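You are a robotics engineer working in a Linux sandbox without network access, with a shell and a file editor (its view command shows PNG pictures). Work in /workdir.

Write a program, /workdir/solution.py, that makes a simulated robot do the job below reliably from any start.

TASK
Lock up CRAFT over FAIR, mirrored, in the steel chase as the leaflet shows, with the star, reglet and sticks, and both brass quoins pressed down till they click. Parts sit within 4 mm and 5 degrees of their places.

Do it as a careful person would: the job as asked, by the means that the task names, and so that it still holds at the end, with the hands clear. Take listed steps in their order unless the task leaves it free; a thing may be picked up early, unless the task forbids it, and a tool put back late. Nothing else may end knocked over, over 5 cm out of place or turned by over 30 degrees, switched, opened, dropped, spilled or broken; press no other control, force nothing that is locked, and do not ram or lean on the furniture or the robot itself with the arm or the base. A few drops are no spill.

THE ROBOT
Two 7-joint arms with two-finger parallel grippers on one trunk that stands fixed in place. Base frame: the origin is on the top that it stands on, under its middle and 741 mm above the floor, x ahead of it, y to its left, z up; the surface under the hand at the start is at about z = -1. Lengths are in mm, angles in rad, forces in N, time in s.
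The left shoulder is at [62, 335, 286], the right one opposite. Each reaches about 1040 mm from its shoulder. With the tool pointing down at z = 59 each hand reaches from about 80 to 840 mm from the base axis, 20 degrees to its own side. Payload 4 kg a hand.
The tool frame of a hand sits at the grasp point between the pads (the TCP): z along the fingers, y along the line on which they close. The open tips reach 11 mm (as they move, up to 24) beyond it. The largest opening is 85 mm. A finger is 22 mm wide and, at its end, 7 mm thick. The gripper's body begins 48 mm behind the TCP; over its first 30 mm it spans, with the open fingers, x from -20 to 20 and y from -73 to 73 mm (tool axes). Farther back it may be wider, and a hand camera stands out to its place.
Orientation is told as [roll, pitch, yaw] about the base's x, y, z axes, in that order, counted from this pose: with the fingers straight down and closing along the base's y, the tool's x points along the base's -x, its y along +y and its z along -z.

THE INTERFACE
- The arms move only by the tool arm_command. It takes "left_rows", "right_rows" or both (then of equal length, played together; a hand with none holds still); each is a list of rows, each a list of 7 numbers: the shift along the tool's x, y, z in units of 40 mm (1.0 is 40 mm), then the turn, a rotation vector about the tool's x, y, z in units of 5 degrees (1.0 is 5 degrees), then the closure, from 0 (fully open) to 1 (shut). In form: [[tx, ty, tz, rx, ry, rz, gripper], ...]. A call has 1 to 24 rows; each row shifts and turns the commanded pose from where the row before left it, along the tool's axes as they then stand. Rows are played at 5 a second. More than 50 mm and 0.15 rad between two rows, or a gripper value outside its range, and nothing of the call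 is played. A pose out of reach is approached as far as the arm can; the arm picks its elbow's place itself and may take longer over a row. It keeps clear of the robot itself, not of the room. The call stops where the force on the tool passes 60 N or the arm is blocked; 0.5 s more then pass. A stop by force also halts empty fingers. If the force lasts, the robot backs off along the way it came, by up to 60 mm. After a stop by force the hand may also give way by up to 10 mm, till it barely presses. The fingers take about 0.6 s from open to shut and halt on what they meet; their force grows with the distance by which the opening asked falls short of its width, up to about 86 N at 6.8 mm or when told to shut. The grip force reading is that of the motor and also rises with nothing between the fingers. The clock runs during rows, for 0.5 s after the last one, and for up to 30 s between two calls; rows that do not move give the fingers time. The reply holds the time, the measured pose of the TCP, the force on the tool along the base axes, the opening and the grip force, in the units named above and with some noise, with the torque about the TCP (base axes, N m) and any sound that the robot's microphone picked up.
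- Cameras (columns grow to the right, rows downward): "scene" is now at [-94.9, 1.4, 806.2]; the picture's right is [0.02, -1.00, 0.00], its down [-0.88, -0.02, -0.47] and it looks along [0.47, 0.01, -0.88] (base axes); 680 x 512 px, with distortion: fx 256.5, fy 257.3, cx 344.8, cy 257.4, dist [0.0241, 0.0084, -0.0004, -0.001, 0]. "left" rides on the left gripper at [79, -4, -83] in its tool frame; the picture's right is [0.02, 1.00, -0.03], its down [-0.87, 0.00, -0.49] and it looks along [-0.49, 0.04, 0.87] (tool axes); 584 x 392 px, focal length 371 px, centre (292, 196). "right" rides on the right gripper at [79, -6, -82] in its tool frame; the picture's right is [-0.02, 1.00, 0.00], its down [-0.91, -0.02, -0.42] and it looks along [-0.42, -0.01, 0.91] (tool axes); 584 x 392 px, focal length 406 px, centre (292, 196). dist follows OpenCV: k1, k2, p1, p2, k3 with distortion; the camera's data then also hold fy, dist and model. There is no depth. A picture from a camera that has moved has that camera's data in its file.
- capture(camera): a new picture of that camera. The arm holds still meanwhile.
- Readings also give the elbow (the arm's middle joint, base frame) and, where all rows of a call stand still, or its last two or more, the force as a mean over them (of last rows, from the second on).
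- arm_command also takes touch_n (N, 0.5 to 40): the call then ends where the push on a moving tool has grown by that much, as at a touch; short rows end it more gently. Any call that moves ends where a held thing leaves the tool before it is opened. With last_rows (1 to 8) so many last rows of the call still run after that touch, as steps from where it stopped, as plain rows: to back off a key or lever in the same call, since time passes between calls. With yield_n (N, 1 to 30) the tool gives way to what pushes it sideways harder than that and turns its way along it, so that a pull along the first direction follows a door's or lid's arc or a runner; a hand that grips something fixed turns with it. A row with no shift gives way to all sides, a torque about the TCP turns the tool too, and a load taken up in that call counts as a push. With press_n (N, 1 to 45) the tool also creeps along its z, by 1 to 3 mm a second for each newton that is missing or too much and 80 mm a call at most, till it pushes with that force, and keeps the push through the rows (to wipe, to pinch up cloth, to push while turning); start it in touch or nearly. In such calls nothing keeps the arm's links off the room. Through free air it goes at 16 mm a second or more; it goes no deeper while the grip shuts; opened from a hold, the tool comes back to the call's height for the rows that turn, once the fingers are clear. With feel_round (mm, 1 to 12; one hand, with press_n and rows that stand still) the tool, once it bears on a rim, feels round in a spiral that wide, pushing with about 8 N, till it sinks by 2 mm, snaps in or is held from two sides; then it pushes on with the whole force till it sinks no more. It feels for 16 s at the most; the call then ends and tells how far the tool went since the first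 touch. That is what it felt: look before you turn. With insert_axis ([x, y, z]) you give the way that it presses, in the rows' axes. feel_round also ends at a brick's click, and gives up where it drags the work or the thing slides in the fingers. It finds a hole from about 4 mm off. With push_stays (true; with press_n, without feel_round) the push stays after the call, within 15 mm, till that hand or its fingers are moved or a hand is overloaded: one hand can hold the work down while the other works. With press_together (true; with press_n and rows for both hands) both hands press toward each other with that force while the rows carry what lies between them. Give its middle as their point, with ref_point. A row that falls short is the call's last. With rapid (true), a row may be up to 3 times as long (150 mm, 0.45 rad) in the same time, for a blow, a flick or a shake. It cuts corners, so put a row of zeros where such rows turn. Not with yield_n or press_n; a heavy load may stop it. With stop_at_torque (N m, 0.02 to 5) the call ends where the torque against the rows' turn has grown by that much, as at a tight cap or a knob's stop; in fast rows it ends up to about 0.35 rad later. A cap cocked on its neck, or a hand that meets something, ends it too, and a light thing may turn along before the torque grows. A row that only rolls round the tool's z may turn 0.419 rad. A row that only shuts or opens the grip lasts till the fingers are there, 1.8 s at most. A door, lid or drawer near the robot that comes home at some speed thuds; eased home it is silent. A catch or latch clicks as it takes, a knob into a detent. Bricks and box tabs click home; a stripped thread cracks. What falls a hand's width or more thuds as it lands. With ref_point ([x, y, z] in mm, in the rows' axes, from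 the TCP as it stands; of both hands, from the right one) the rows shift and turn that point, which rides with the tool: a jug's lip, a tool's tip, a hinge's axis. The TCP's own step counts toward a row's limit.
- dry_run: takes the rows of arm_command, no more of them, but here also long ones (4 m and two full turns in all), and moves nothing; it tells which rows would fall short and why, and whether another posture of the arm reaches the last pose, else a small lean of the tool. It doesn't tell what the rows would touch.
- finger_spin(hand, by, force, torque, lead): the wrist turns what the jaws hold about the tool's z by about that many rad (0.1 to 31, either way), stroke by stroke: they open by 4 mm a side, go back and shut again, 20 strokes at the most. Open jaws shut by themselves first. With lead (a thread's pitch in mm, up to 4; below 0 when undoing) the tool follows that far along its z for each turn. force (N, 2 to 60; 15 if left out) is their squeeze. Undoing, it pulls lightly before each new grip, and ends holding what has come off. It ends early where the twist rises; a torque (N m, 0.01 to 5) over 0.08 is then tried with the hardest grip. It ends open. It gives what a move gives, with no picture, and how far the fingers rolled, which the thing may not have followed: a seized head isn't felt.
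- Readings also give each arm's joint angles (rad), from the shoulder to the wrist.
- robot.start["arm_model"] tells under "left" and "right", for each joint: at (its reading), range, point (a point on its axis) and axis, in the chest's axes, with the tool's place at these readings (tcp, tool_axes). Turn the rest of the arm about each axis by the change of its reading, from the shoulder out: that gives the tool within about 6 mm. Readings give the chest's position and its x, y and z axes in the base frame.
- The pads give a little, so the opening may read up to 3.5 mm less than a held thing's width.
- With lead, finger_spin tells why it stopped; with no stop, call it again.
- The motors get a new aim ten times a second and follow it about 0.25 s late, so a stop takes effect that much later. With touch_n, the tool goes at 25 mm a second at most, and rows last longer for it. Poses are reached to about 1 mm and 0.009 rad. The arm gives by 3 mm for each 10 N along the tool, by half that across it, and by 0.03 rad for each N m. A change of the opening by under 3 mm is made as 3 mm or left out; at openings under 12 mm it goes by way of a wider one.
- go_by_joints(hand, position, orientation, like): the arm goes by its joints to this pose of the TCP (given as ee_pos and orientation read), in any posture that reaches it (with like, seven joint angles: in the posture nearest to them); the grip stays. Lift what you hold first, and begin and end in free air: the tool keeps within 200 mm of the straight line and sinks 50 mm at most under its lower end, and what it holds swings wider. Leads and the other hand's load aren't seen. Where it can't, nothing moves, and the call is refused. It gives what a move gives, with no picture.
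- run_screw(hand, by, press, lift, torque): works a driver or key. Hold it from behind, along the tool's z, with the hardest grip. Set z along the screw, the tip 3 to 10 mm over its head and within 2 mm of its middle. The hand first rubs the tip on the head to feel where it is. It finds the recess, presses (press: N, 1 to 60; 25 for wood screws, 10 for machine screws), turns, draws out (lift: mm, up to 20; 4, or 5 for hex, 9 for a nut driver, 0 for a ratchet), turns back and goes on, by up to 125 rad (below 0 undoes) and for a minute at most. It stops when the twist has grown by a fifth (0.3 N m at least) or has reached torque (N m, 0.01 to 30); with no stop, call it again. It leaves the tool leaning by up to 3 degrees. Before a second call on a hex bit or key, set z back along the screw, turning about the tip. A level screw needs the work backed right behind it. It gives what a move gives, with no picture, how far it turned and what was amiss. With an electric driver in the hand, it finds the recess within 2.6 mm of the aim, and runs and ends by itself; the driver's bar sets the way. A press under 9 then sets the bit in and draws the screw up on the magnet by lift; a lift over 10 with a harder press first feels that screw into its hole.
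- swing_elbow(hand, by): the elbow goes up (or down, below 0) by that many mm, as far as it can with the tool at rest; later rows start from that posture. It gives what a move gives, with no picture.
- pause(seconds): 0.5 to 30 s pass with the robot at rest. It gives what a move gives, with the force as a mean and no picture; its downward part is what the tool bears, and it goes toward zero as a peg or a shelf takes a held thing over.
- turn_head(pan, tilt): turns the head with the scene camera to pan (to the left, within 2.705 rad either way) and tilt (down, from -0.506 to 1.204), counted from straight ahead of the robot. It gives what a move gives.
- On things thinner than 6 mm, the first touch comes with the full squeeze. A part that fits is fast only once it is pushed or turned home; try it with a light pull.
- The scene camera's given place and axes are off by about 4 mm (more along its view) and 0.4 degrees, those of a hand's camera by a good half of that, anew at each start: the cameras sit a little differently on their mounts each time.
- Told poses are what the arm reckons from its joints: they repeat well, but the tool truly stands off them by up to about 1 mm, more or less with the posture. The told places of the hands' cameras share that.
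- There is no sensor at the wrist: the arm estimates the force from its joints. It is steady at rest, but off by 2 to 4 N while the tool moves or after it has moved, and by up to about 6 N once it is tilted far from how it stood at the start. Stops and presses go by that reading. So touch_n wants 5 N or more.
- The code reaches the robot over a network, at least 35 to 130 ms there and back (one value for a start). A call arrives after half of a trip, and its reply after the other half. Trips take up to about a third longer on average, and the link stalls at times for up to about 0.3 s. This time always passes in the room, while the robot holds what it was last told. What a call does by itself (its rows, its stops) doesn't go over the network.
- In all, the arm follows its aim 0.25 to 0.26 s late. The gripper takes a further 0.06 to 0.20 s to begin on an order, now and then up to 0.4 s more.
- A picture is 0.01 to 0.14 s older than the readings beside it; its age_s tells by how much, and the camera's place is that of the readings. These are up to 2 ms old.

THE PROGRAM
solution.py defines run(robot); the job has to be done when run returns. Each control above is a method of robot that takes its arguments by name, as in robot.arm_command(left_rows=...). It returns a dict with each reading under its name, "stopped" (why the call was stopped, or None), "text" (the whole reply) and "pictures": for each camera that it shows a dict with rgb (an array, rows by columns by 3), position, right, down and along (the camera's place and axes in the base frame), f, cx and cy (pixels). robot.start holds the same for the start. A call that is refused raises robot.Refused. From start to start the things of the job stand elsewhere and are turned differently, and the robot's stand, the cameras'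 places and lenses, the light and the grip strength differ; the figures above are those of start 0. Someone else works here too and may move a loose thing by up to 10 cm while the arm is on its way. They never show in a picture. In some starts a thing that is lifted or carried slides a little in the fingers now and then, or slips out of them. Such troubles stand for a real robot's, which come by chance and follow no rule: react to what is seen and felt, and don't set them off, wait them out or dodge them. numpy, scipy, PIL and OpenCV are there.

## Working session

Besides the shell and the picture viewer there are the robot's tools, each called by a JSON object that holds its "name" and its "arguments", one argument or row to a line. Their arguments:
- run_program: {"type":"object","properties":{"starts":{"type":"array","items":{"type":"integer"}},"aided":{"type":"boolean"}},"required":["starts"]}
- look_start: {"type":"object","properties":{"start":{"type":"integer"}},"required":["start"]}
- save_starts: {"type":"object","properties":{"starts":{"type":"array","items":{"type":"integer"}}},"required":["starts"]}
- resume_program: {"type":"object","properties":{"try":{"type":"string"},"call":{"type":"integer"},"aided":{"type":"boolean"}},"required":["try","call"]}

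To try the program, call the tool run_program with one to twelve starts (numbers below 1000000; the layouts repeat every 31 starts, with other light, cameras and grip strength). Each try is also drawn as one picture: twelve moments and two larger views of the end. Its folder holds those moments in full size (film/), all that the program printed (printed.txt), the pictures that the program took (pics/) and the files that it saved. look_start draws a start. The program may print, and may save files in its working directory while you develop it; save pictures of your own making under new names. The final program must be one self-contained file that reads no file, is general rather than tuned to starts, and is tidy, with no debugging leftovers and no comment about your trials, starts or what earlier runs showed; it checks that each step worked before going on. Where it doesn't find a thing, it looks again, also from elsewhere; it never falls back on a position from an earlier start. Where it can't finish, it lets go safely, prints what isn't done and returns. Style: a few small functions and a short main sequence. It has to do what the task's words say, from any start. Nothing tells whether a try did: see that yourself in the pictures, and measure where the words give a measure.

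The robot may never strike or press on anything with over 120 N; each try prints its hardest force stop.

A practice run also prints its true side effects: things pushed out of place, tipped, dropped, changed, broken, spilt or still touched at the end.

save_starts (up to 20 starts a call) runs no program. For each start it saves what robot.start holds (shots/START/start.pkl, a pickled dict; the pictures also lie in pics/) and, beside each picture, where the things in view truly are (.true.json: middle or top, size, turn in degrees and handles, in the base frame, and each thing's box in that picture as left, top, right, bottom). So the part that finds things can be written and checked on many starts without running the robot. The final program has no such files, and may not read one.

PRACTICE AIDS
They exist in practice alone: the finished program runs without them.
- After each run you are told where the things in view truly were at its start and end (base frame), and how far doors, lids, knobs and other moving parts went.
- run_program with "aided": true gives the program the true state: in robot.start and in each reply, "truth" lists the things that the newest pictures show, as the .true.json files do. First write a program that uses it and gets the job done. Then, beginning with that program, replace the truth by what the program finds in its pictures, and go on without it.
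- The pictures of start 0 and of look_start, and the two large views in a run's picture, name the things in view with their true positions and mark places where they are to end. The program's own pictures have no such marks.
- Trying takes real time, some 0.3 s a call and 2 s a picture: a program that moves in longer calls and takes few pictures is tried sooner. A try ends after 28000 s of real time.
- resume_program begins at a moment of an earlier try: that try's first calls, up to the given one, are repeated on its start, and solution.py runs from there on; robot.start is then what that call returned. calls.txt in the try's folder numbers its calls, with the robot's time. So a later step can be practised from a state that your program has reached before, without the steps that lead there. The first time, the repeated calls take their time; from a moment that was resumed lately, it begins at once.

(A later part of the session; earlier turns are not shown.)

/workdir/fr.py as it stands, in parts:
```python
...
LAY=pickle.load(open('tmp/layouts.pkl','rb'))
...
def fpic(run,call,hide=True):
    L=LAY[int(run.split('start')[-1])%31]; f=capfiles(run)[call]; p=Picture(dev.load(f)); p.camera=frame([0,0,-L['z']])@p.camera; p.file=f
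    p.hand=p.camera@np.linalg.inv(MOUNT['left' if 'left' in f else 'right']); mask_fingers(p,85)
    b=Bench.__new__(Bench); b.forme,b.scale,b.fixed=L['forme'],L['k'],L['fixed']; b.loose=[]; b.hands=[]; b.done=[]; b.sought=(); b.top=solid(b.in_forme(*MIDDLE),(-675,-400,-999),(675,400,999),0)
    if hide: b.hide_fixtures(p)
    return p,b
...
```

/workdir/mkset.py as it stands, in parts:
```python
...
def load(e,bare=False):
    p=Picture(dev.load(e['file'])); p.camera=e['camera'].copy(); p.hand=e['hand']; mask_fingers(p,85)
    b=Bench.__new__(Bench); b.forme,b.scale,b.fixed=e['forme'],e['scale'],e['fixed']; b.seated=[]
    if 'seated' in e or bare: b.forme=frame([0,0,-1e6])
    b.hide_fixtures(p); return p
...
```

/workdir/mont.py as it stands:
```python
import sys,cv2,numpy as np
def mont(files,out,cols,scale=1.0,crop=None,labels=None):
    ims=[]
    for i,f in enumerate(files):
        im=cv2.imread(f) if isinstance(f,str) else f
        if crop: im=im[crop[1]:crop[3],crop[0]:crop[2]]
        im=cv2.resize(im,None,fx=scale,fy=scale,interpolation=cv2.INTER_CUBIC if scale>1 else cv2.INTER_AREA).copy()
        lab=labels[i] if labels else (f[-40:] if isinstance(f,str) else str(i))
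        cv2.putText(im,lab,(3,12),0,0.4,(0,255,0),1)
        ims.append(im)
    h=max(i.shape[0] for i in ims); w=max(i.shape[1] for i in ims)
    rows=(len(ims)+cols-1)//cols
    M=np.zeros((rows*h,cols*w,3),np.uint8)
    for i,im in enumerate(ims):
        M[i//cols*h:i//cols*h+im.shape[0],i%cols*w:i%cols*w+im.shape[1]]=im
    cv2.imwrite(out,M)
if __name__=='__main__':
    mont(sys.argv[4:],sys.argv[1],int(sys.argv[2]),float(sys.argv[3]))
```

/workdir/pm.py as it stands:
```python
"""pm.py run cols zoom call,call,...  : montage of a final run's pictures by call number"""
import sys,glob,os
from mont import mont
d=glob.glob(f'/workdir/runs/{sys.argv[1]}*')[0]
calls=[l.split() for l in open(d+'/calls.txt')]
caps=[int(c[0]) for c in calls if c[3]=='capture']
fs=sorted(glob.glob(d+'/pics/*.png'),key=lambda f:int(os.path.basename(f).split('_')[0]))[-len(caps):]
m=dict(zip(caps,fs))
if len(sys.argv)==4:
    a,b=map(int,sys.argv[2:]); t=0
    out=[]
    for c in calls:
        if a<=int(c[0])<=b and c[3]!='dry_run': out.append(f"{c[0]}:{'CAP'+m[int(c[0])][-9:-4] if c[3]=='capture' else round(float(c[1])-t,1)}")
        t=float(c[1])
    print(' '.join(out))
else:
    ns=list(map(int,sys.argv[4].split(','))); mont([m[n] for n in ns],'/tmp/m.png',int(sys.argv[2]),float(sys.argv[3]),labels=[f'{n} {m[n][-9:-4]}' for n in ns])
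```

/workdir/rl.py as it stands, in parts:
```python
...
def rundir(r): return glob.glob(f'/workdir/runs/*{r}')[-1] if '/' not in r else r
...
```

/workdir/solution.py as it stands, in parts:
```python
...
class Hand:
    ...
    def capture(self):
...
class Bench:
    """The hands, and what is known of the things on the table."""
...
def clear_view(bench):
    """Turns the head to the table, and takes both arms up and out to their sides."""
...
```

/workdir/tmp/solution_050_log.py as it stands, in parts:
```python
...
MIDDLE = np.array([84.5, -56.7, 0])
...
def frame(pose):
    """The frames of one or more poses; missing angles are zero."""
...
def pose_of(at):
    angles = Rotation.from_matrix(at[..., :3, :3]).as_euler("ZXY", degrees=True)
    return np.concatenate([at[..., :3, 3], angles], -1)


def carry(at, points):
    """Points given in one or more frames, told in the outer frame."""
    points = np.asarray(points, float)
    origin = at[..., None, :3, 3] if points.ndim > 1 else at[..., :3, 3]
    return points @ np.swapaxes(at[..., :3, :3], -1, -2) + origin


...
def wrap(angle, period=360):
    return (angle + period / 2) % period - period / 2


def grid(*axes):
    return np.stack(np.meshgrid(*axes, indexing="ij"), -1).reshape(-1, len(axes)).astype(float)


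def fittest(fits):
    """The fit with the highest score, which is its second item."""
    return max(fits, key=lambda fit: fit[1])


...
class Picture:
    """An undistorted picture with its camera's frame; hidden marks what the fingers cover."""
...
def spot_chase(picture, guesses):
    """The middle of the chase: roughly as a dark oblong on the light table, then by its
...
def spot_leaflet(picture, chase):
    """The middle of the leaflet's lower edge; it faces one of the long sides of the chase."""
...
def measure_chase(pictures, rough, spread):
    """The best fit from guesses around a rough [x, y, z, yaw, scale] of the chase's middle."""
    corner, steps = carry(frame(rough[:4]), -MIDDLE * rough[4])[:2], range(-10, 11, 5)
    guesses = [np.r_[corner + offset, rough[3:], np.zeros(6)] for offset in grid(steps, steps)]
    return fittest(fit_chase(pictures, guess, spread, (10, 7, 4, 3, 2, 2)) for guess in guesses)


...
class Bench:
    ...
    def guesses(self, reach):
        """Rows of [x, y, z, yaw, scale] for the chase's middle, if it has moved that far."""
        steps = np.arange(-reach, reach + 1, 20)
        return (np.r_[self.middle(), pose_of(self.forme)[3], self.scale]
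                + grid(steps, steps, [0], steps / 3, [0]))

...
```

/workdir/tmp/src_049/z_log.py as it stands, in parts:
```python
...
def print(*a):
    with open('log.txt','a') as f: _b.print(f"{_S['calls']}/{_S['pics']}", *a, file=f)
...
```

```bash
cd /workdir && cat src/e_hand.py | sed -n 1,157p; cat src/f_plan.py; sed -n 1,128p src/i_job.py
```

```text
# ---------------------------------------------------------------- hands

def tip(opening):
    """How far the fingertips reach beyond the TCP."""
    return np.sqrt(57.5 ** 2 - (opening / 2 - 5.5) ** 2) - 33


def finger_balls(opening):
    """The finger on the +y side as balls (x, y, z, radius) in the hand's frame."""
    y, z = opening / 2, -tip(opening)
    links = np.linspace((y + 7, z + 48), (13, 80), 5)
    return np.array([(x, y + 3.5, z + 3.5, 3.5) for x in (-8, -3, 3, 8)]
                    + [(x, y + 6.5, z + up, 6.5) for x in (-5, 5) for up in (13, 23, 33)]
                    + [(x, *link, 10) for x in (-11, 11) for link in links]
                    + [(0, y + 18, z + 55, 18), (0, 50, 68, 22)])


def hand_balls(opening):
    body = [(0, 0, z, 43) for z in range(120, 330, 40)] + [(0, 0, 75, 28), (42, 0, 95, 18)]
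    camera = [(-83, 0, 98, 23), (-62, -28, 148, 25), (-62, 28, 148, 25)]
    return np.vstack([finger_balls(opening), finger_balls(opening) * (1, -1, 1, 1), body, camera])


def divide(poses, step=40, turn=8):
    """Poses along the straight legs through the given ones, without the first."""
    legs = []
    for a, b in zip(poses[:-1], poses[1:]):
        count = max(1, length(b[:3] - a[:3]) / step, np.abs(b[3:] - a[3:]).sum() / turn)
        legs.append(np.linspace(a, b, int(np.ceil(count)) + 1)[1:])
    return np.vstack(legs)


class Hand:
    """One arm. In the hand's frame the fingers point to -z and close along y, and the camera
    is on the -x side. Told heights are shifted so that the table is at z = 0."""

    def __init__(self, robot, name):
        self.robot, self.name, self.reply = robot, name, robot.start
        self.shoulder, self.side = SHOULDER[name], np.sign(SHOULDER[name][1])
        self.shift, self.mount_error = np.zeros(3), np.eye(4)
        self.grip, self.clicked = None, False
        self.opening, self.aim = 85, self.unwound(self.measured())
        self.mount = np.linalg.inv(frame(self.aim)) @ Picture(robot.start["pictures"][name]).camera
        self.home = self.unwound(np.array([330, 540 * self.side, 340, 180 + 38 * self.side, 0, 0]))

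    def reading(self, what):
        return np.array(self.reply[f"{self.name}_{what}"])

    def measured(self):
        turn = Rotation.from_euler("xyz", self.reading("orientation"))
        return np.r_[self.reading("ee_pos") + self.shift, turn.as_euler("ZXY", degrees=True)]

    def wrist(self, poses):
        """The wrist's place, counted from the shoulder."""
        return carry(frame(poses), [0, 0, WRIST]) - self.shoulder

    def twist(self, poses):
        """The hand's turn against the arm; the last joint allows nearly 0 to 360."""
        return poses[..., 3] - heading(self.wrist(poses))

    def unwound(self, poses):
        poses = np.array(poses, float)
        poses[..., 3] -= self.twist(poses) // 360 * 360
        return poses

    def rows(self, path):
        frames = frame([self.aim, *path]) @ DOWN
        steps = np.linalg.inv(frames[:-1]) @ frames[1:]
        turns = Rotation.from_matrix(steps[:, :3, :3]).as_rotvec(degrees=True)
        closure = np.full(len(steps), 1 - self.opening / 85)
        return {f"{self.name}_rows": np.c_[steps[:, :3, 3] / 40, turns / 5, closure].tolist()}

    def trust_reading(self, share):
        """Draws the pose that is believed to be commanded toward the measured one."""
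        miss = self.measured() - self.aim
        self.aim = self.aim + share * np.r_[miss[:3], wrap(miss[3:])]

    def move(self, *poses, step=40, **options):
        """Goes through the poses; tells whether it arrived without a stop."""
        path = np.vstack([divide([self.aim, *poses], step), poses[-1]])
        for first in range(0, len(path), 24):
            self.reply = self.robot.arm_command(**self.rows(path[first:first + 24]), **options)
            self.aim = path[first:first + 24][-1]
            self.clicked |= bool(re.search("heard:.*(snap|click)", self.reply["text"]))
            if self.grip and not self.holds():
                self.trust_reading(1)
                raise Trouble(f"the {self.grip.part.kind} has left the fingers")
            if self.reply["stopped"] or "out of reach" in self.reply["text"]:
                self.trust_reading(1)
                return False
        return True

    def feel(self, pose, step, force):
        """Goes toward a pose till it touches something; tells whether it has. The force reading
        is rough, so a touch counts only if a firmer try gets no farther."""
        for touch in (force, force + 2, force + 3, force + 4):
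            before = self.measured()[:3]
            if self.move(pose, step=step, touch_n=touch):
                return False
            if touch > force and length(self.measured()[:3] - before) < 1:
                break
        return True

    def follow(self, path):
        if not self.move(*path):
            raise Trouble(f"the {self.name} hand stopped on its way: {self.reply['stopped']}")
        self.trust_reading(.3)

    def can_follow(self, path):
        try:
            text = self.robot.dry_run(**self.rows(path))["text"]
            if "fall short" in text: print('   dry', self.name, text[text.find("(row"):][:70]) #DEV
            return "fall short" not in text
        except self.robot.Refused:
            return False

    def straighten(self):
        """Takes a plain posture with the elbow up, over the hand's home."""
        way = self.side * self.robot.start["arm_model"][self.name]["axis"][0][2]
        for _ in range(8):
            with suppress(self.robot.Refused):
                self.reply = self.robot.go_by_joints(
                    hand=self.name, position=[*self.home[:2].tolist(), 400],
                    orientation=[0, 0, float(np.radians(wrap(self.home[3])))],
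                    like=[float(.66 * way), .15, 0, 1.45, 0, 1.55, 0])
                break
        self.aim = self.unwound(self.measured())
        self.follow([self.home])

    def contorted(self, limit=1.2):
        """Whether the upper arm has rolled by more than so many radians, which costs reach."""
        return abs(self.reading("joint angles")[2]) > limit

    def holds(self):
        return self.grip is not None and self.reading("finger_gap") > self.grip.width - 4

    def balls(self):
        """The hand with what it holds."""
        return hand_balls(self.opening) if self.grip is None else self.grip.balls()

    def set_opening(self, opening):
        self.opening = float(np.clip(opening, 0, 85))
        self.move(*[self.aim] * 3)

    def capture(self):
        picture = Picture(self.robot.capture(camera=self.name)["pictures"][self.name])
        picture.camera = frame(self.shift) @ picture.camera @ self.mount_error
        picture.hand, gap = frame(self.measured()), self.reading("finger_gap")
        y, z = gap / 2, -tip(gap)
        pad = [(y, z), (y + 7, z), (y + 14, z + 7), (y + 14, z + 45), (y, z + 45)]
        links = [(y, z + 40), (y + 34, z + 38), (70, 62), (10, 62)]
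        for side, (outline, half) in itertools.product((-1, 1), ((pad, 11), (links, 17))):
            corners = [(x, side * y, z) for y, z in outline for x in (-half, half)]
            picture.paint(picture.hidden, carry(picture.hand, corners), border=7)
        return picture


# ---------------------------------------------------------------- planning

def solid(at, low, high, margin):
    """An obstacle: a box in a frame, grown by a margin."""
    low, high = np.array(low, float), np.array(high, float)
    return np.linalg.inv(at @ frame((low + high) / 2)), (high - low) / 2, margin


ROBOT = [solid(frame([60, 330, 0]), (0, 0, 0), (0, 0, 400), 56),
         solid(frame([60, -330, 0]), (0, 0, 0), (0, 0, 400), 56),
         solid(frame([10, 0, 0, 0, 0, -8]), (0, 0, 0), (0, 0, 850), 32),
         solid(np.eye(4), (-130, -20, 0), (60, 20, 100), 15),
         solid(np.eye(4), (-20, -20, 0), (20, 20, 30), 35)]
TABLE = solid(np.eye(4), (-2000, -2000, -100), (2000, 2000, 0), 0)


def hull(obstacle):
    """Points that enclose an obstacle."""
    (inverse, half, margin), ball = obstacle, grid(*[(-1, 0, 1)] * 3)
    corners = 2 * half * CUBE[:, None] + margin * ball / np.maximum(length(ball), 1)[:, None]
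    return carry(np.linalg.inv(inverse), corners.reshape(-1, 3))


def distance(points, solids):
    """How far each point is from the nearest obstacle."""
    columns, nearest = points.reshape(-1, 3).T, np.inf
    for inverse, half, margin in solids:
        beyond = np.abs(inverse[:3, :3] @ columns + inverse[:3, 3:]) - half[:, None]
        outside = np.sqrt((np.maximum(beyond, 0) ** 2).sum(0))
        nearest = np.minimum(nearest, outside + np.minimum(beyond.max(0), 0) - margin)
    return nearest.reshape(points.shape[:-1])


def room(hand, poses, balls, solids):
    """The clearance of hand and forearm at each pose; negative also where it is out of reach."""
    frames, wrist = frame(poses), hand.wrist(poses)
    reach, bearing = length(wrist), np.radians(heading(wrist))
    bend = np.arccos(np.clip((reach ** 2 + FOREARM ** 2 - UPPER_ARM ** 2) / (2 * reach * FOREARM),
                             -1, 1))
    slope = np.arcsin(wrist[:, 2] / reach) - bend
    forearm = np.c_[np.cos(slope) * np.cos(bearing), np.cos(slope) * np.sin(bearing), np.sin(slope)]
    arm = hand.shoulder + wrist[:, None] - forearm[:, None] * np.array([[60], [120], [180]])
    clear = np.minimum((distance(carry(frames, balls[:, :3]), solids) - balls[:, 3]).min(1),
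                       distance(arm, solids).min(1) - 50)
    possible = ((252 < reach) & (reach < 726) & (np.abs(hand.twist(poses) - 180) < 168)
                & (np.abs(bearing) < 2.6) & ((forearm * frames[:, :3, 2]).sum(1) < .37))
    return np.where(possible, clear, -100)


def route(hand, start, goal, balls, solids, patience=1):
    """A clear path that swings round the arm's base, or None. From both ends, branches grow
    toward points ever farther off the direct way, till they meet. Only near a tight end does
    it pass close to things."""
    def polar(pose):
        arm, bearing = pose[:2] - hand.shoulder[:2], heading(hand.wrist(pose))
        return np.r_[length(arm), 8 * (bearing + wrap(heading(arm) - bearing)), pose[2:]]

    def plain(path):
        around = np.c_[np.cos(np.radians(path[:, 1] / 8)), np.sin(np.radians(path[:, 1] / 8))]
        return np.c_[hand.shoulder[:2] + path[:, :1] * around, path[:, 2:]]

    def grow(branches, point):
        branch = min(branches, key=lambda branch: length(branch[-1] - point) + 40 * len(branch))
        leg = divide([branch[-1], point], 20)
        needed = np.minimum(np.interp(length(leg - a), (80, 100, 200), (tight, berths[0], BERTH)),
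                            np.interp(length(leg - b), (100, 200), (berths[1], BERTH)))
        count = np.cumprod(room(hand, plain(leg), balls, solids) >= needed).sum()
        if count == len(leg) or count > 2:
            branches.append([*branch, point if count == len(leg) else leg[count - 2]])
        return count == len(leg)

    a, b, dice = polar(start), polar(goal), np.random.default_rng(0)
    trees, clear = ([[a]], [[b]]), room(hand, np.array([start, goal]), balls, solids)
    berths = np.clip(.6 * clear, 0, BERTH)
    tight = min(clear[0], berths[0])
    for spread in ramp(np.arange(200 * patience), 0, 199) ** .7:
        offset = dice.uniform((-200, -300, 0, -90, 0, -40), (200, 300, 250, 90, 0, 40))
        point = b + (a - b) * dice.beta(.4, .4, 6) * (spread > 0) + offset * spread * dice.random(6)
        if all([grow(branches, point) for branches in trees]):
            return plain(divide(trees[0][-1] + trees[1][-1][-2::-1], 30))
    return None


def coarse(path, count=7):
    """A few poses of a path, enough for a dry run."""
    return path[::-1][::int(np.ceil(len(path) / count))][::-1]


def effort(hand, poses):
    """A cost that favours an easy posture near the present one."""
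    return (np.abs(hand.twist(poses) - 180) / 150 + np.abs(poses[:, 3] - hand.aim[3]) / 400
            + np.abs(length(hand.wrist(poses)) - 450) / 250 + np.abs(poses[:, 5]) / 40
            + length(poses[:, :3] - hand.aim[:3]) / 600)


# ---------------------------------------------------------------- the job

@dataclass
class Place:
    """Where a part belongs in the forme, how high the fingertips are as it is let go, and its
    way there: steps of x, y and z off that pose and of the dip of its leading end."""
    kind: str
    x: float
    y: float
    yaw: float
    tips: float
    way: list


def line_of_type(kinds, y, tips):
    """Each block slides up against the head or the reglet, then left against its neighbour,
    and eases off."""
    ends = np.cumsum([WIDTHS[kind] for kind in kinds])
    way = [(10, -5, 0, 0), (10, 1.3, 0, 0), (-1.3, 1.3, 0, 0), (-.2, .2, 0, 0)]
    return [Place(kind, end - WIDTHS[kind] / 2, y, 0, tips, way) for kind, end in zip(kinds, ends)]


# A stick slides in over the rim, packs the type and backs off. Sticks and quoins dip one end
# into their slot, find its wall with that end and level out.
PLACES = [*line_of_type("CRAFT"[::-1], -20, WALL + 1.5),
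          Place("reglet", 72.2, -44, 0, FLOOR + 9,
                [(8, -24, 0, 0), (-2.5, -24, 0, 0), (-1.2, -24, 0, 0)]),
          *line_of_type(["star", *"FAIR"[::-1]], -68, FLOOR + 19),
          Place("short stick", 148.9, -44.4, -90, FLOOR + 23,
                [(20, -7, 2.5, 0), (-1.5, -7, 2.5, 0), (3, -7, 2.5, 0), (3, -7, .5, 6),
                 (3, 2, .5, 6), (3, 1, 0, 0)]),
          Place("long stick", 78.4, -94, 0, FLOOR + 23,
                [(8, -20, 2.5, 0), (8, 1.5, 2.5, 0), (8, -2.1, 2.5, 0), (8, -2.1, .5, 4),
                 (-2, -2.1, .5, 4), (.4, -2.1, .5, 4), (.4, -2.1, 0, 0)]),
          Place("short quoin", 165.7, -44.8, 90, WALL + 2,
                [(0, 5, 5, 12), (0, -3.5, 5, 12), (0, -2.2, 0, 0)]),
          Place("long quoin", 72.6, -110.1, 0, WALL + 2,
                [(5, 0, 4, 8), (-3.5, 0, 4, 8), (-2.5, 0, 0, 0)])]


def over(bench, place, x, y, height, dip=0):
    """The frame of a part off its place, with its middle at a height."""
    return bench.in_forme(place.x, place.y, 0) @ frame([x, y, height, place.yaw, 0, -dip])


def plan_for(bench, part, place):
    """The next moves that bring a part nearer to its place, or None."""
    return (plan_direct(bench, part, over(bench, place, *place.way[0][:2], HOVER))
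            or plan_relay(bench, part, UPRIGHT) or plan_handover(bench, part)
            or plan_relay(bench, part, ON_SIDE))


def locate(bench, place):
    """Finds the part for a place and measures it from close by, as the hand comes for it."""
    bench.sought = (place.kind,)
    bench.search([other.kind for other in PLACES[len(bench.done):] if other.kind == place.kind])
    for turn in (0, 80, -80, 160):
        if place.kind not in [part.kind for part in bench.loose]:
            bench.search([place.kind])
        parts = [part for part in bench.loose if part.kind == place.kind]
        if not parts:
            break
        part = min(parts, key=lambda part: (not part.sure, not part.is_upright(),
                                            length(part.pose[:3] - bench.last_seen)))
        for hand in filter(Hand.contorted, bench.hands):
            bench.park(hand)
        plan, bench.last_seen = plan_for(bench, part, place), part.pose[:3]
        hand, yaw = (plan[0][0].hand, plan[0][0].pose[3] + turn) if plan else (None, None)
        picture = bench.look(part.pose[:3], 190 + .7 * SIZES[part.kind][0], hand, yaw, insist=False)
        bench.loose.remove(part)
        for seen in bench.take_stock(picture):
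            certain = seen.sure or turn == 160 and seen.is_like(part)
            if certain and seen.kind == part.kind and length((seen.pose - part.pose)[:2]) < 30:
                return seen
    for part in bench.loose:
        part.sure &= part.kind in SPARE and len(spares(bench.loose)) <= len(SPARE)
    raise Trouble(f"no {place.kind} is found")


def fetch(bench, place):
    """Takes the part for a place, turns it upright if need be, and holds it over that place."""
    for _ in range(5):
        plan = plan_for(bench, locate(bench, place), place)
        if not plan:
            raise Trouble(f"the {place.kind} cannot be reached")
        grip, target = plan[0]
        direct = len(plan) == 1 and target[2, 3] > HOVER - 1
        take(bench, grip, 2.5 if direct or place.kind in SPACERS else 5)
        grip.hand.capture() #DEV
        for taker, spot in plan[1:]:
            carry_to(bench, grip, target)
            take(bench, taker, 2.5)
            taker.hand.capture() #DEV
            let_go(grip.hand, 10)
            bench.park(grip.hand)
            grip, target = taker, spot
        if direct:
            carry_to(bench, grip, target)
            return grip
        lay_down(bench, grip, target)
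    raise Trouble(f"the {place.kind} does not come to lie handily")


def set_in(bench, grip, place):
    """Lowers a held part beside its place, slides it home and lets go."""
    hand = grip.hand
    picture = hand.capture()
    held = Part(place.kind, pose_of(picture.hand @ np.linalg.inv(grip.hold)), bench.scale)
    again = refine(Patch(picture, held.pose[:3], .6), held, bench.scale) #DEV
    print('   held', pose_of(np.linalg.inv(frame(held.pose)) @ frame(again.pose))[[0, 1, 3]], round(again.scale / bench.scale, 3), round(again.score)) #DEV
    picture.paint(picture.hidden, held.corners(3))
    if not bench.follow_chase([picture], 1.5):
        bench.view_chase(hand)
        bench.go(hand, grip.pose_for(over(bench, place, *place.way[0][:2], HOVER)))
    height = place.tips * bench.scale + tip(grip.width) - grip.hold[2, 3]
    first, *others = [grip.pose_for(over(bench, place, x, y, height + z, dip))
                      for x, y, z, dip in place.way]
    if not hand.feel(raised(first, 20), 4, 8):
        hand.feel(first, 4, 8)
    print('   down', (hand.measured() - first)[2].round(1), bench.forme[:3, :3].T @ hand.reading("wrist_force")) #DEV
    if hand.measured()[2] > first[2] + 3.5:
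        raise Trouble(f"the {place.kind} does not go down")
    for pose in others:
        hand.move(pose, step=3, touch_n=16)
        print('   slide', bench.forme[:3, :3].T @ hand.reading("wrist_force"), bench.forme[:3, :3].T @ (hand.measured() - pose)[:3]) #DEV
    if hand.measured()[2] > others[-1][2] + 3.5:
        raise Trouble(f"the {place.kind} does not go in")
    bench.lose_track(hand)
```

```bash
cd /workdir && python3 pm.py 050_start447 4 0.6 10,20,23,26,51,54,57,60,63,66,70,74,88,91,94,97
```

```text
(no output)
```

View /tmp/m.png

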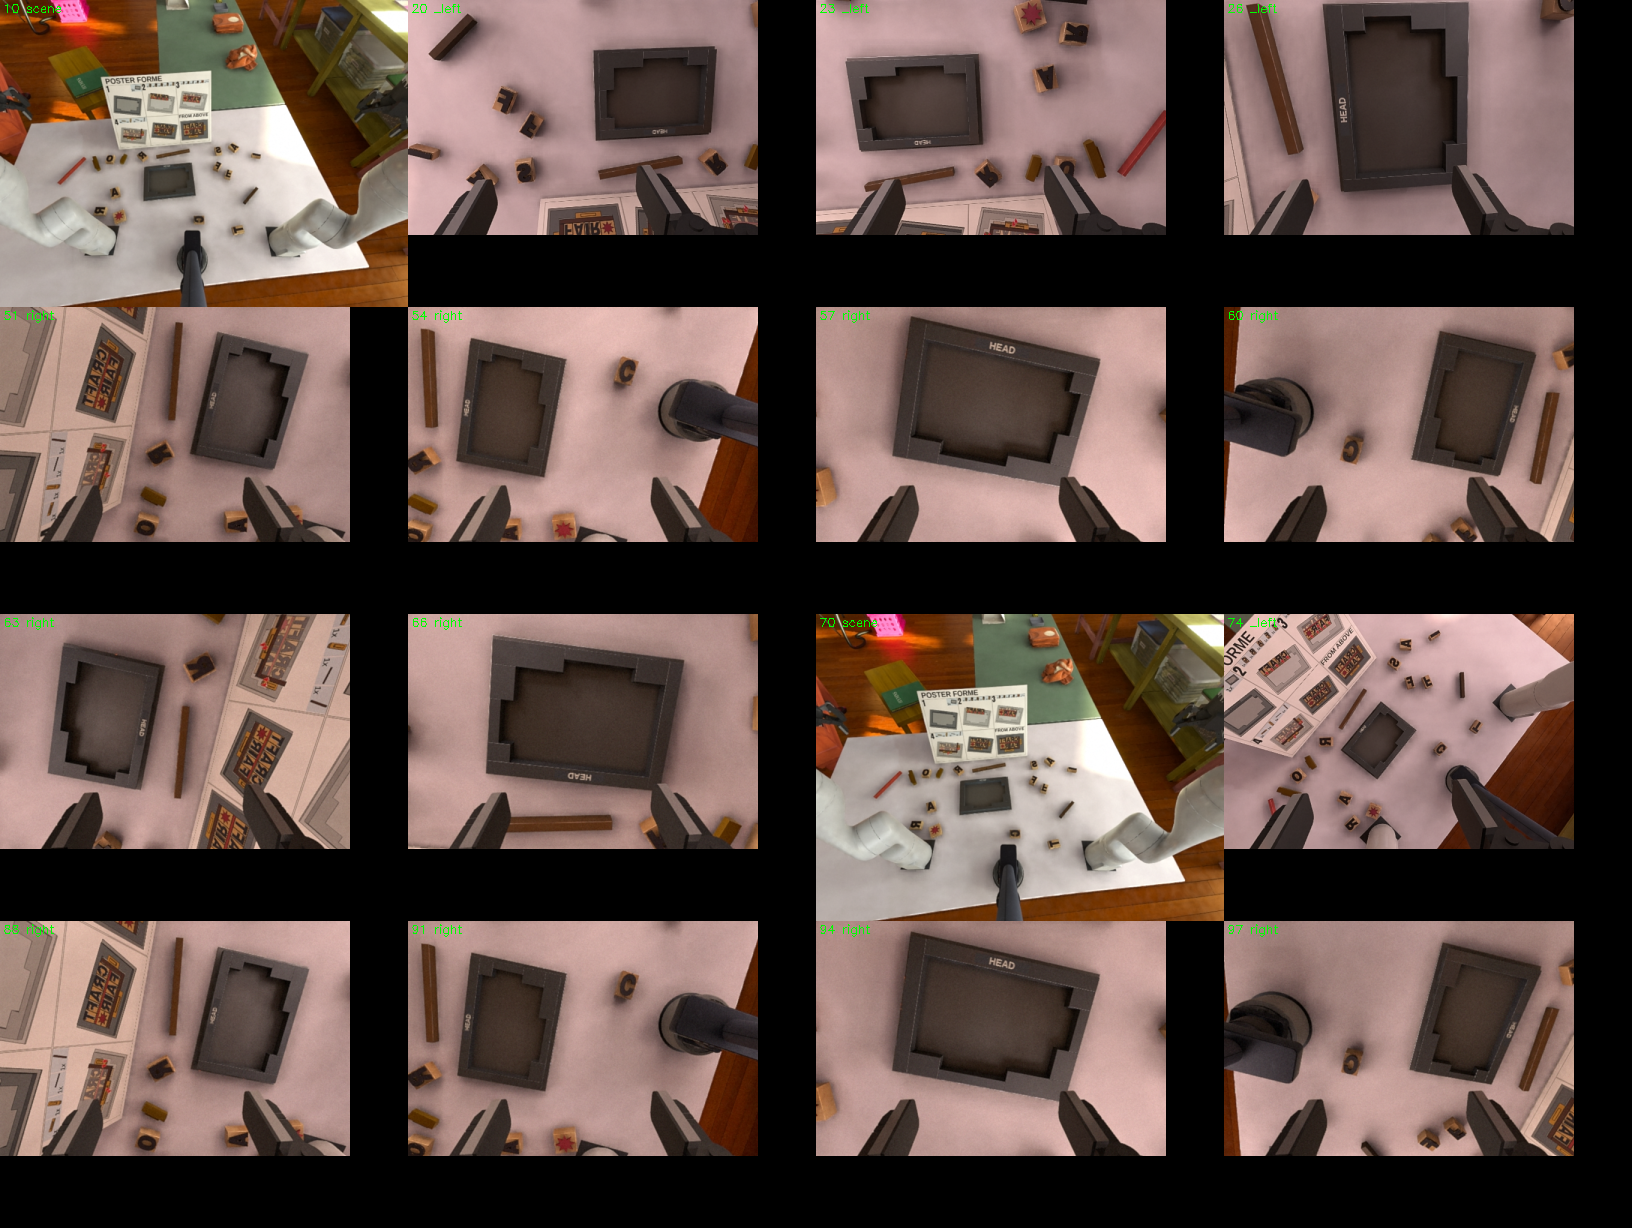

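```bash
cd /workdir && ls runs/050_start447/pics | head -8; cat runs/050_start447/pics/$(ls runs/050_start447/pics | grep json | sed -n 5p); echo; cat t47.py | head -50; cat rl.py | head; python3 pm.py 050_start447 140 205 | fold -w 220; nproc; ls *.py | tr '\n' ' '
```

```text
000_left.json
000_left.png
000_right.json
000_right.png
000_scene.json
000_scene.png
013_scene.json
013_scene.png
{"position": [295.3, -49.6, 357.9], "right": [-0.0727, 0.9953, 0.0645], "down": [0.9843, 0.0612, 0.166], "along": [0.1613, 0.0756, -0.984], "f": 329.6, "cx": 292.0, "cy": 196.0, "age_s": 0.04}
from fr import *
imgs=[]
for c in map(int,sys.argv[2].split(',')):
    p,b=fpic(sys.argv[1],c); b.sought=('R',)
    new=find_parts(p,[],guises(('R',)),b.scale)
    print(c,[(q.kind,q.pose[[0,1,3,4,5]].round().astype(int).tolist(),round(q.score),bool(q.sure),q.second) for q in new])
    imgs+=[draw(p,new,z=1.3),cv2.resize(matimg(p),None,fx=1.3,fy=1.3)]
sheet(imgs,2)
import glob, pickle, os, sys, time
import dev
from mont import mont
for _f in sorted(glob.glob('/workdir/src/[a-i]_*.py')): exec(compile(open(_f).read(),_f,'exec'))
np.set_printoptions(suppress=True, precision=2, linewidth=200)
def mask_fingers(picture,gap):
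    y, z = gap / 2, -tip(gap)
    pad = [(y, z), (y + 7, z), (y + 14, z + 7), (y + 14, z + 45), (y, z + 45)]
    links = [(y, z + 40), (y + 34, z + 38), (70, 62), (10, 62)]
    for side, (outline, half) in itertools.product((-1, 1), ((pad, 11), (links, 17))):
140:CAPright 142:2.8 144:4.8 145:CAP_left 147:4.7 148:CAP_left 150:2.3 152:2.8 153:CAPright 155:2.8 157:3.0 158:CAP_left 161:5.5 162:4.6 163:CAP_left 166:1.4 167:2.6 168:1.8 169:1.6 171:3.2 172:CAP_left 173:1.9 174:1.6 1
75:1.2 176:1.3 178:1.9 179:2.4 180:1.6 181:1.4 182:1.5 184:5.4 185:2.0 186:3.4 187:1.1 190:5.5 191:1.8 192:CAP_left 195:1.4 196:2.5 197:1.8 198:1.3 200:2.0 201:CAP_left 202:1.9 203:1.5 204:1.3 205:1.2
2
aug.py ba.py ba2.py bm.py bv.py dev.py ed.py ev.py ev2.py evv.py exp_base.py explore_base.py fr.py lay.py lint.py mkset.py mkset2.py mont.py off.py pix.py pix2.py pm.py qs.py rl.py solution.py t1.py t10.py t11.py t12.py t13.py t14.py t15.py t16.py t17.py t18.py t19.py t2.py t20.py t21.py t22.py t23.py t24.py t25.py t26.py t27.py t28.py t29.py t3.py t30.py t31.py t32.py t4.py t40.py t41.py t42.py t43.py t44.py t45.py t46.py t47.py t48.py t49.py t5.py t50.py t51.py t6.py t60.py t61.py t62.py t63.py t64.py t65.py t66.py t7.py t8.py t9.py t_scene.py tab.py tidy1.py tidy2.py tr.py tr2.py tr3.py v.py vis.py 
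```

```bash
cd /workdir && cat fr.py; cat t66.py | head -40; cat t65.py | head -40
```

```text
"""pictures of final runs (no meta) by call number"""
from rl import *
import rl
LAY=pickle.load(open('tmp/layouts.pkl','rb'))
def capfiles(run):
    d=rundir(run); caps=[int(l.split()[0]) for l in open(d+'/calls.txt') if l.split()[3]=='capture']
    fs=sorted(glob.glob(d+'/pics/*.png'),key=lambda f:int(os.path.basename(f).split('_')[0]))[-len(caps):]
    return {c:f for c,f in zip(caps,fs) if 'scene' not in f}
_m=pickle.load(open(rundir('026_start329')+'/meta.pkl','rb'))
MOUNT={'left':np.linalg.inv(_m[0]['hand'])@_m[0]['camera'],'right':np.linalg.inv(_m[6]['hand'])@_m[6]['camera']}
def fpic(run,call,hide=True):
    L=LAY[int(run.split('start')[-1])%31]; f=capfiles(run)[call]; p=Picture(dev.load(f)); p.camera=frame([0,0,-L['z']])@p.camera; p.file=f
    p.hand=p.camera@np.linalg.inv(MOUNT['left' if 'left' in f else 'right']); mask_fingers(p,85)
    b=Bench.__new__(Bench); b.forme,b.scale,b.fixed=L['forme'],L['k'],L['fixed']; b.loose=[]; b.hands=[]; b.done=[]; b.sought=(); b.top=solid(b.in_forme(*MIDDLE),(-675,-400,-999),(675,400,999),0)
    if hide: b.hide_fixtures(p)
    return p,b
PAL=np.float32([(128,128,128),(240,200,140),(0,0,120),(255,0,0),(110,60,20),(200,200,0)])
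def matimg(p): return np.uint8(materials(p)@PAL*(1-.6*p.hidden[...,None]))
from fr import *
imgs=[]
for n in (56,59,60):
    p,b=getpic('047_start453',n); due=b.seat(PLACES[8]); q=refine(Patch(p,due.pose[:3],.6),due,b.scale)
    u=np.int32(p.project(due.pose[:3])*3); w=np.s_[max(0,u[1]-250):u[1]+250,max(0,u[0]-300):u[0]+300]
    imgs+=[cv2.resize(x[w],(600,500)) for x in (draw(p,[q],z=3),cv2.resize(matimg(p),None,fx=3,fy=3))]
sheet(imgs[::2]+imgs[1::2],3)
import os; os.environ['OPENBLAS_NUM_THREADS']='1'
from fr import *
from multiprocessing import Pool
GS=grid(range(150, 701, 25), range(-400, 401, 25), [-4], range(0, 180, 15), [1.06])
def one(a):
    f,s=a; p=Picture(dev.load(f)) if type(f)==str else getpic('046_start453',f)[0]; L=LAY[s%31]; m=carry(L['forme'],MIDDLE*L['k'])
    c,v=spot_chase(p,GS); l,w=spot_leaflet(p,c); t,u=spot_table(p,c); size=l[4]
    leaf=solid(frame([*l[:2], 0, l[3], SHEET_SLOPE]), (-SHEET[0] / 2 * size, 0, -190),(SHEET[0] / 2 * size, SHEET[1] * size, 0), 10)
    le=length((np.linalg.inv(leaf[0])-np.linalg.inv(L['fixed'][-1][0]))[:3,3])
    return str(f),s,(length(c[:2]-m[:2]),wrap(c[3]-pose_of(L['forme'])[3],180),c[4]-L['k'],v,le,w,u),t
if __name__=='__main__':
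    R,n=pickle.load(open('tmp/r61.pkl','rb'))
    jobs=[(r[0],r[1]) for r in R]+[(i,453) for i in range(13,21)]
    with Pool(2) as pool: R=pool.map(one,jobs)
    for part in (R[:n],R[n:-8]): print(np.percentile(np.abs([r[2] for r in part]),[0,5,50,95,100],axis=0).T)
    for f,s,r,t in R:
        tm=np.median([q[3] for q in R[:-8] if q[1]%31==s%31],0)
        if r[0]>22 or abs(r[1])>4 or s==453 or r[4]>30 or length((t-tm)[:2])>30: print(f,np.round(r,2),t-tm)
```

```bash
cd /workdir && cat > t70.py <<'EOF'
from fr import *
run='050_start447'
L=LAY[447%31]; print('layout',pose_of(L['forme']),L['k'],L['z'])
def pics(calls):
    out=[]
    for c in calls:
        p,b=fpic(run,c,hide=False); p.camera=frame([0,0,L['z']+1.2])@p.camera; out.append(p)
    return out,b
SP=np.array([10, 10, 5, .1, 3, 3, 8, .5, .5, .5])
GS=grid(range(150, 701, 25), range(-400, 401, 25), [-4], range(0, 180, 15), [1.06])
d=rundir(run); sc=[Picture(dev.load(f)) for f in sorted(glob.glob(d+'/pics/*scene.png'))[1:]]
(h,),b=pics([74])
for v in sc+[h]:
    c=spot_chase(v,GS); print('chase',c,'leaf',spot_leaflet(v,c[0]))
def setf(views):
    chase,_=fittest(spot_chase(v,GS) for v in views); l,_=fittest(spot_leaflet(v,chase) for v in views); yaw=l[3]
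    b.forme,b.scale=frame([*chase[:2],0,yaw+wrap(chase[3]-yaw,180)])@frame(-MIDDLE*chase[4]),chase[4]
def cal(calls):
    P,_=pics(calls)
    rs=np.array([np.r_[spot_chase(p,b.guesses(0))] for p in P]); print(rs)
    rough=np.median(rs[:,:5],0)
    fit,count,share=measure_chase(P,(rough+b.guesses(0)[0])/2,SP); print('guess',b.guesses(0)[0],'\nfit',fit,count,share)
    return fit,P
setf(sc[:1]); fit,P1=cal([20,23,26,29,32,35]); b.forme,b.scale=frame([*fit[:2],0,fit[2]]),fit[3]
f2,P2=cal([51,54,57,60,63,66]); setf([sc[1],h]); f3,P3=cal([88,91,94,97,100,103])
for P in (P1,P2,P3):
    for k in (.97,1,1.03,1.06,1.09):
        print(k,measure_chase(P,np.r_[carry(frame([*fit[:2],0,fit[2]]),MIDDLE*fit[3]),fit[2],k],SP))
EOF
time python3 t70.py
```

```text
layout [359.98 195.71   0.   -83.5    0.     0.  ] 1.0258582311040758 -1.0
chase (array([308.  , 103.5 ,  -4.  ,  96.25,   1.03]), np.float64(0.963276743888855)) leaf (array([ 5.22,  1.93, -4.  , 87.  ,  0.84]), np.float64(0.33131464260414195))
chase (array([308.  , 103.5 ,  -4.  ,  96.25,   1.03]), np.float64(0.9628170728683472)) leaf (array([ 4.26,  3.29, -4.  , 87.  ,  0.83]), np.float64(0.33112749069921393))
chase (array([306.  , 107.5 ,  -4.  ,  96.5 ,   1.02]), np.float64(0.9829411506652832)) leaf (array([498.89, 133.14,  -4.  , 276.25,   1.02]), np.float64(0.3286821140205454))
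[[301.5  107.5    0.    96.5    1.04   0.99]
 [302.   103.     0.    96.5    1.04   0.9 ]
 [305.   104.     0.    96.5    1.04   0.95]
 [307.   105.     0.    97.     1.02   0.9 ]
 [305.5  109.     0.    97.     1.04   0.91]
 [303.   109.5    0.    97.25   1.03   0.81]]
guess [308.   103.5    0.    96.25   1.03] 
fit [256.2   13.9   96.59   1.02   0.81   4.68   2.53  -0.01   0.49   0.07] 249 0.7904761904761904
[[303.06 107.79   0.    96.34   1.01   0.94]
 [303.56 106.79   0.    96.59   1.01   0.98]
 [303.06 103.29   0.    96.59   1.03   0.95]
 [307.06 104.29   0.    96.84   1.01   0.98]
 [305.06 103.29   0.    96.34   1.01   0.94]
 [308.56 106.79   0.    96.59   1.     0.96]]
guess [303.56 105.79   0.    96.59   1.02] 
fit [257.39  12.17  96.48   1.02   0.66  -1.52  -4.2    0.12   0.07  -0.13] 194 0.6855123674911661
[[304.5  107.5    0.    96.25   1.02   0.94]
 [303.5  106.5    0.    96.75   1.02   0.97]
 [303.   103.5    0.    96.75   1.02   0.95]
 [307.5  103.5    0.    97.25   1.01   0.98]
 [305.5  102.5    0.    96.5    1.02   0.94]
 [308.5  107.5    0.    96.25   1.     0.96]]
guess [306.   107.5    0.    96.5    1.02] 
fit [258.05  13.34  96.78   1.01   0.33  -2.88  -2.37  -0.14  -0.23   0.03] 195 0.6701030927835051
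0.97 (array([256.21,  13.96,  96.63,   1.02,   1.25,   4.8 ,   2.72,  -0.03,   0.52,   0.02]), np.int64(248), np.float64(0.7948717948717948))
1 (array([256.17,  13.76,  96.63,   1.02,   1.27,   4.4 ,   2.36,  -0.04,   0.45,   0.01]), np.int64(258), np.float64(0.7889908256880734))
1.03 (array([256.23,  13.83,  96.6 ,   1.02,   0.78,   4.05,   2.49,  -0.01,   0.4 ,   0.07]), np.int64(247), np.float64(0.7395209580838323))
1.06 (array([256.23,  13.81,  96.6 ,   1.02,   0.78,   3.97,   2.47,  -0.01,   0.38,   0.07]), np.int64(247), np.float64(0.7373134328358208))
1.09 (array([256.14,  13.81,  96.61,   1.02,   0.97,   4.28,   2.46,  -0.03,   0.43,   0.05]), np.int64(243), np.float64(0.7297297297297297))
0.97 (array([257.43,  12.56,  96.53,   1.02,  -0.19,  -1.65,  -2.42,   0.07,   0.07,   0.03]), np.int64(196), np.float64(0.6877192982456141))
1 (array([257.19,  11.93,  96.5 ,   1.02,   4.1 ,   0.  ,  -5.91,  -0.04,   0.25,  -0.7 ]), np.int64(205), np.float64(0.7427536231884058))
1.03 (array([257.13,  12.19,  96.47,   1.02,  -1.94,  -2.32,  -2.9 ,   0.25,   0.01,   0.25]), np.int64(197), np.float64(0.6936619718309859))
1.06 (array([257.23,  12.17,  96.5 ,   1.02,  -2.17,  -2.41,  -2.97,   0.25,  -0.01,   0.28]), np.int64(179), np.float64(0.6754716981132075))
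1.09 (array([248.31, -12.93,  95.53,   1.18,   0.7 ,   0.91, -25.2 ,   0.97,   0.14,  -0.22]), np.int64(171), np.float64(0.7066115702479339))
0.97 (array([257.4 ,  12.28,  96.48,   1.02,   4.3 ,  -0.19,  -4.83,  -0.06,   0.23,  -0.74]), np.int64(195), np.float64(0.6724137931034483))
1 (array([257.11,  12.01,  96.39,   1.02,   4.27,   0.41,  -6.19,   0.01,   0.28,  -0.69]), np.int64(182), np.float64(0.6691176470588235))
1.03 (array([255.68,  10.79,  96.15,   1.04,  -2.52,   0.9 ,  -9.01,   0.46,   0.47,  -0.01]), np.int64(174), np.float64(0.6641221374045801))
1.06 (array([259.46,  -3.78,  96.36,   1.11,   1.33,  -4.69,  -5.52,   0.24,  -0.44,  -0.22]), np.int64(179), np.float64(0.6884615384615385))
1.09 (array([259.58,  -3.74,  96.43,   1.11,   1.53,  -5.12,  -5.32,   0.24,  -0.49,  -0.24]), np.int64(166), np.float64(0.6693548387096774))
real	6m35.366s
user	6m10.968s
sys	0m1.389s
```

```bash
cd /workdir && cat > tmp/x_scene.py <<'EOF'
def run(robot):
    bench = Bench(robot)
    clear_view(bench)
    robot.capture(camera="scene")
EOF
cat tmp/solution_049.py tmp/x_scene.py > solution.py; python3 -c "import solution"; sed -n 1,30p t61.py; sed -n 10,60p rl.py
```

```text
import os; os.environ['OPENBLAS_NUM_THREADS']='1'
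from fr import *
from multiprocessing import Pool
def spot2(picture, guesses):
    grey, corners = blurred(picture.grey, 1), np.array(FLANGE) - MIDDLE[:2]
    ends = np.roll(corners, -1, 0)
    outline = np.insert(np.linspace(corners, ends, 14)[1:-1], 2, FLOOR, -1)
    outward = np.sign(np.cross([0, 0, 1], np.insert(ends - corners, 2, 0, -1)))

    def score(rows):
        points = outline + np.multiply.outer([(-reach, -reach / 3), (reach, reach / 3)], outward[None])
        pixels = picture.project(carry(frame(rows[:, :4]), points.reshape(-1, 3) * rows[:, 4, None, None]))
        inner, outer = np.split(sample(grey, pixels), 2, 1)
        seen = np.prod(np.split(sample(1 - picture.hidden, pixels, 0), 2, 1), 0)
        return (seen * np.tanh((outer - inner) * G)).mean(1) - ramp(np.abs(rows[:, 4] - 1.06), .1, .5)

    for reach in (21, 6):
        guesses = np.array([climb(score, guess, (8, 8, 0, 4, .03))[0] for guess in guesses[np.argsort(-score(guesses))[:8]]])
    return guesses[score(guesses).argmax()], score(guesses).max()
G=2
GS=grid(range(150, 701, 25), range(-400, 401, 25), [-4], range(0, 180, 15), [1.06])
def one(a):
    f,s=a; p=Picture(dev.load(f)); L=LAY[s%31]; m=carry(L['forme'],MIDDLE*L['k']); out=[]
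    for fn in (spot_chase,spot2):
        c,v=fn(p,GS); out.append((length(c[:2]-m[:2]),wrap(c[3]-pose_of(L['forme'])[3],180),c[4]-L['k'],v))
    l,w=spot_leaflet(p,c); t,u=spot_table(p,c)
    far=GS[(length(GS[:,:2]-m[:2])>110)]; c2,v2=spot2(p,far)
    return f,s,np.array(out),w,u,(v2 if length(c2[:2]-m[:2])>40 else 0)
if __name__=='__main__':
    fs={}
    for side, (outline, half) in itertools.product((-1, 1), ((pad, 11), (links, 17))):
        corners = [(x, side * y, z) for y, z in outline for x in (-half, half)]
        picture.paint(picture.hidden, carry(picture.hand, corners), border=7)
def rundir(r): return glob.glob(f'/workdir/runs/*{r}')[-1] if '/' not in r else r
def files(run): return [f for f in sorted(glob.glob(run+'/pics/*.png'),key=lambda f:int(os.path.basename(f).split('_')[0])) if 'scene' not in f and '/000_' not in f]
def getpic(run,n):
    """picture number n (1-based as in the log) and a bench as it was then"""
    run=rundir(run); m=pickle.load(open(run+'/meta.pkl','rb'))[n-1]; f=files(run)[n-1]
    p=Picture(dev.load(f)); p.camera=m['camera']; p.hand=m['hand']; p.file=f; p.meta=m; mask_fingers(p,m['gap'])
    b=Bench.__new__(Bench); b.forme,b.scale,b.fixed=m['forme'],m['scale'],m['fixed']; b.loose=[Part(*q) for q in m['loose']]; b.hands=[]; b.done=PLACES[:len(m.get('seated',[]))]; b.sought=(); b.top=solid(b.in_forme(*MIDDLE),(-675,-400,-999),(675,400,999),0); b.scene=Picture(dev.load(sorted(glob.glob(run+'/pics/*scene.png'))[-1]))
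    return p,b
def draw(p,parts,img=None,z=2):
    img=cv2.resize(np.uint8(np.clip(p.rgb,0,255)),None,fx=z,fy=z,interpolation=cv2.INTER_CUBIC) if img is None else img
    for q in parts:
        at=frame(q.pose)*[q.scale,q.scale,q.scale,1]; _,pieces,face=shape(q.kind)
        P=lambda x:np.int32(((p.project(carry(at,x))+.5)*z-.5)*16)
        for pc in pieces: cv2.polylines(img,[cv2.convexHull(P(pc))],True,(0,255,0) if q.sure else (0,160,255),1,cv2.LINE_AA,4)
        for l in face[1:]: cv2.polylines(img,[P(x) for x in l],True,(0,255,255),1,cv2.LINE_AA,4)
        u=np.int32(p.project(q.pose[:3])*z); cv2.putText(img,f'{q.kind} {q.score:.0f}',(int(u[0])+20,int(u[1])-30),0,.55,(255,0,255),2)
    return img
def sheet(imgs,cols,out='/tmp/m.png'):
    from PIL import Image
    h,w=max(i.shape[0] for i in imgs),max(i.shape[1] for i in imgs); S=np.zeros((-(-len(imgs)//cols)*h,cols*w,3),np.uint8)
    for k,i in enumerate(imgs): S[k//cols*h:k//cols*h+i.shape[0],k%cols*w:k%cols*w+i.shape[1]]=i
    Image.fromarray(S).save(out)
if __name__=='__main__':
    imgs=[]; z=float(sys.argv[2])
    for a in sys.argv[3:]:
        r,ns=a.split(':')
        for n in ns.split(','):
            p,b=getpic(r,int(n)); i=draw(p,[],z=z); cv2.putText(i,f'{r}:{n}',(4,16),0,.55,(0,255,0),2); imgs.append(i)
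    sheet(imgs,int(sys.argv[1]))
```

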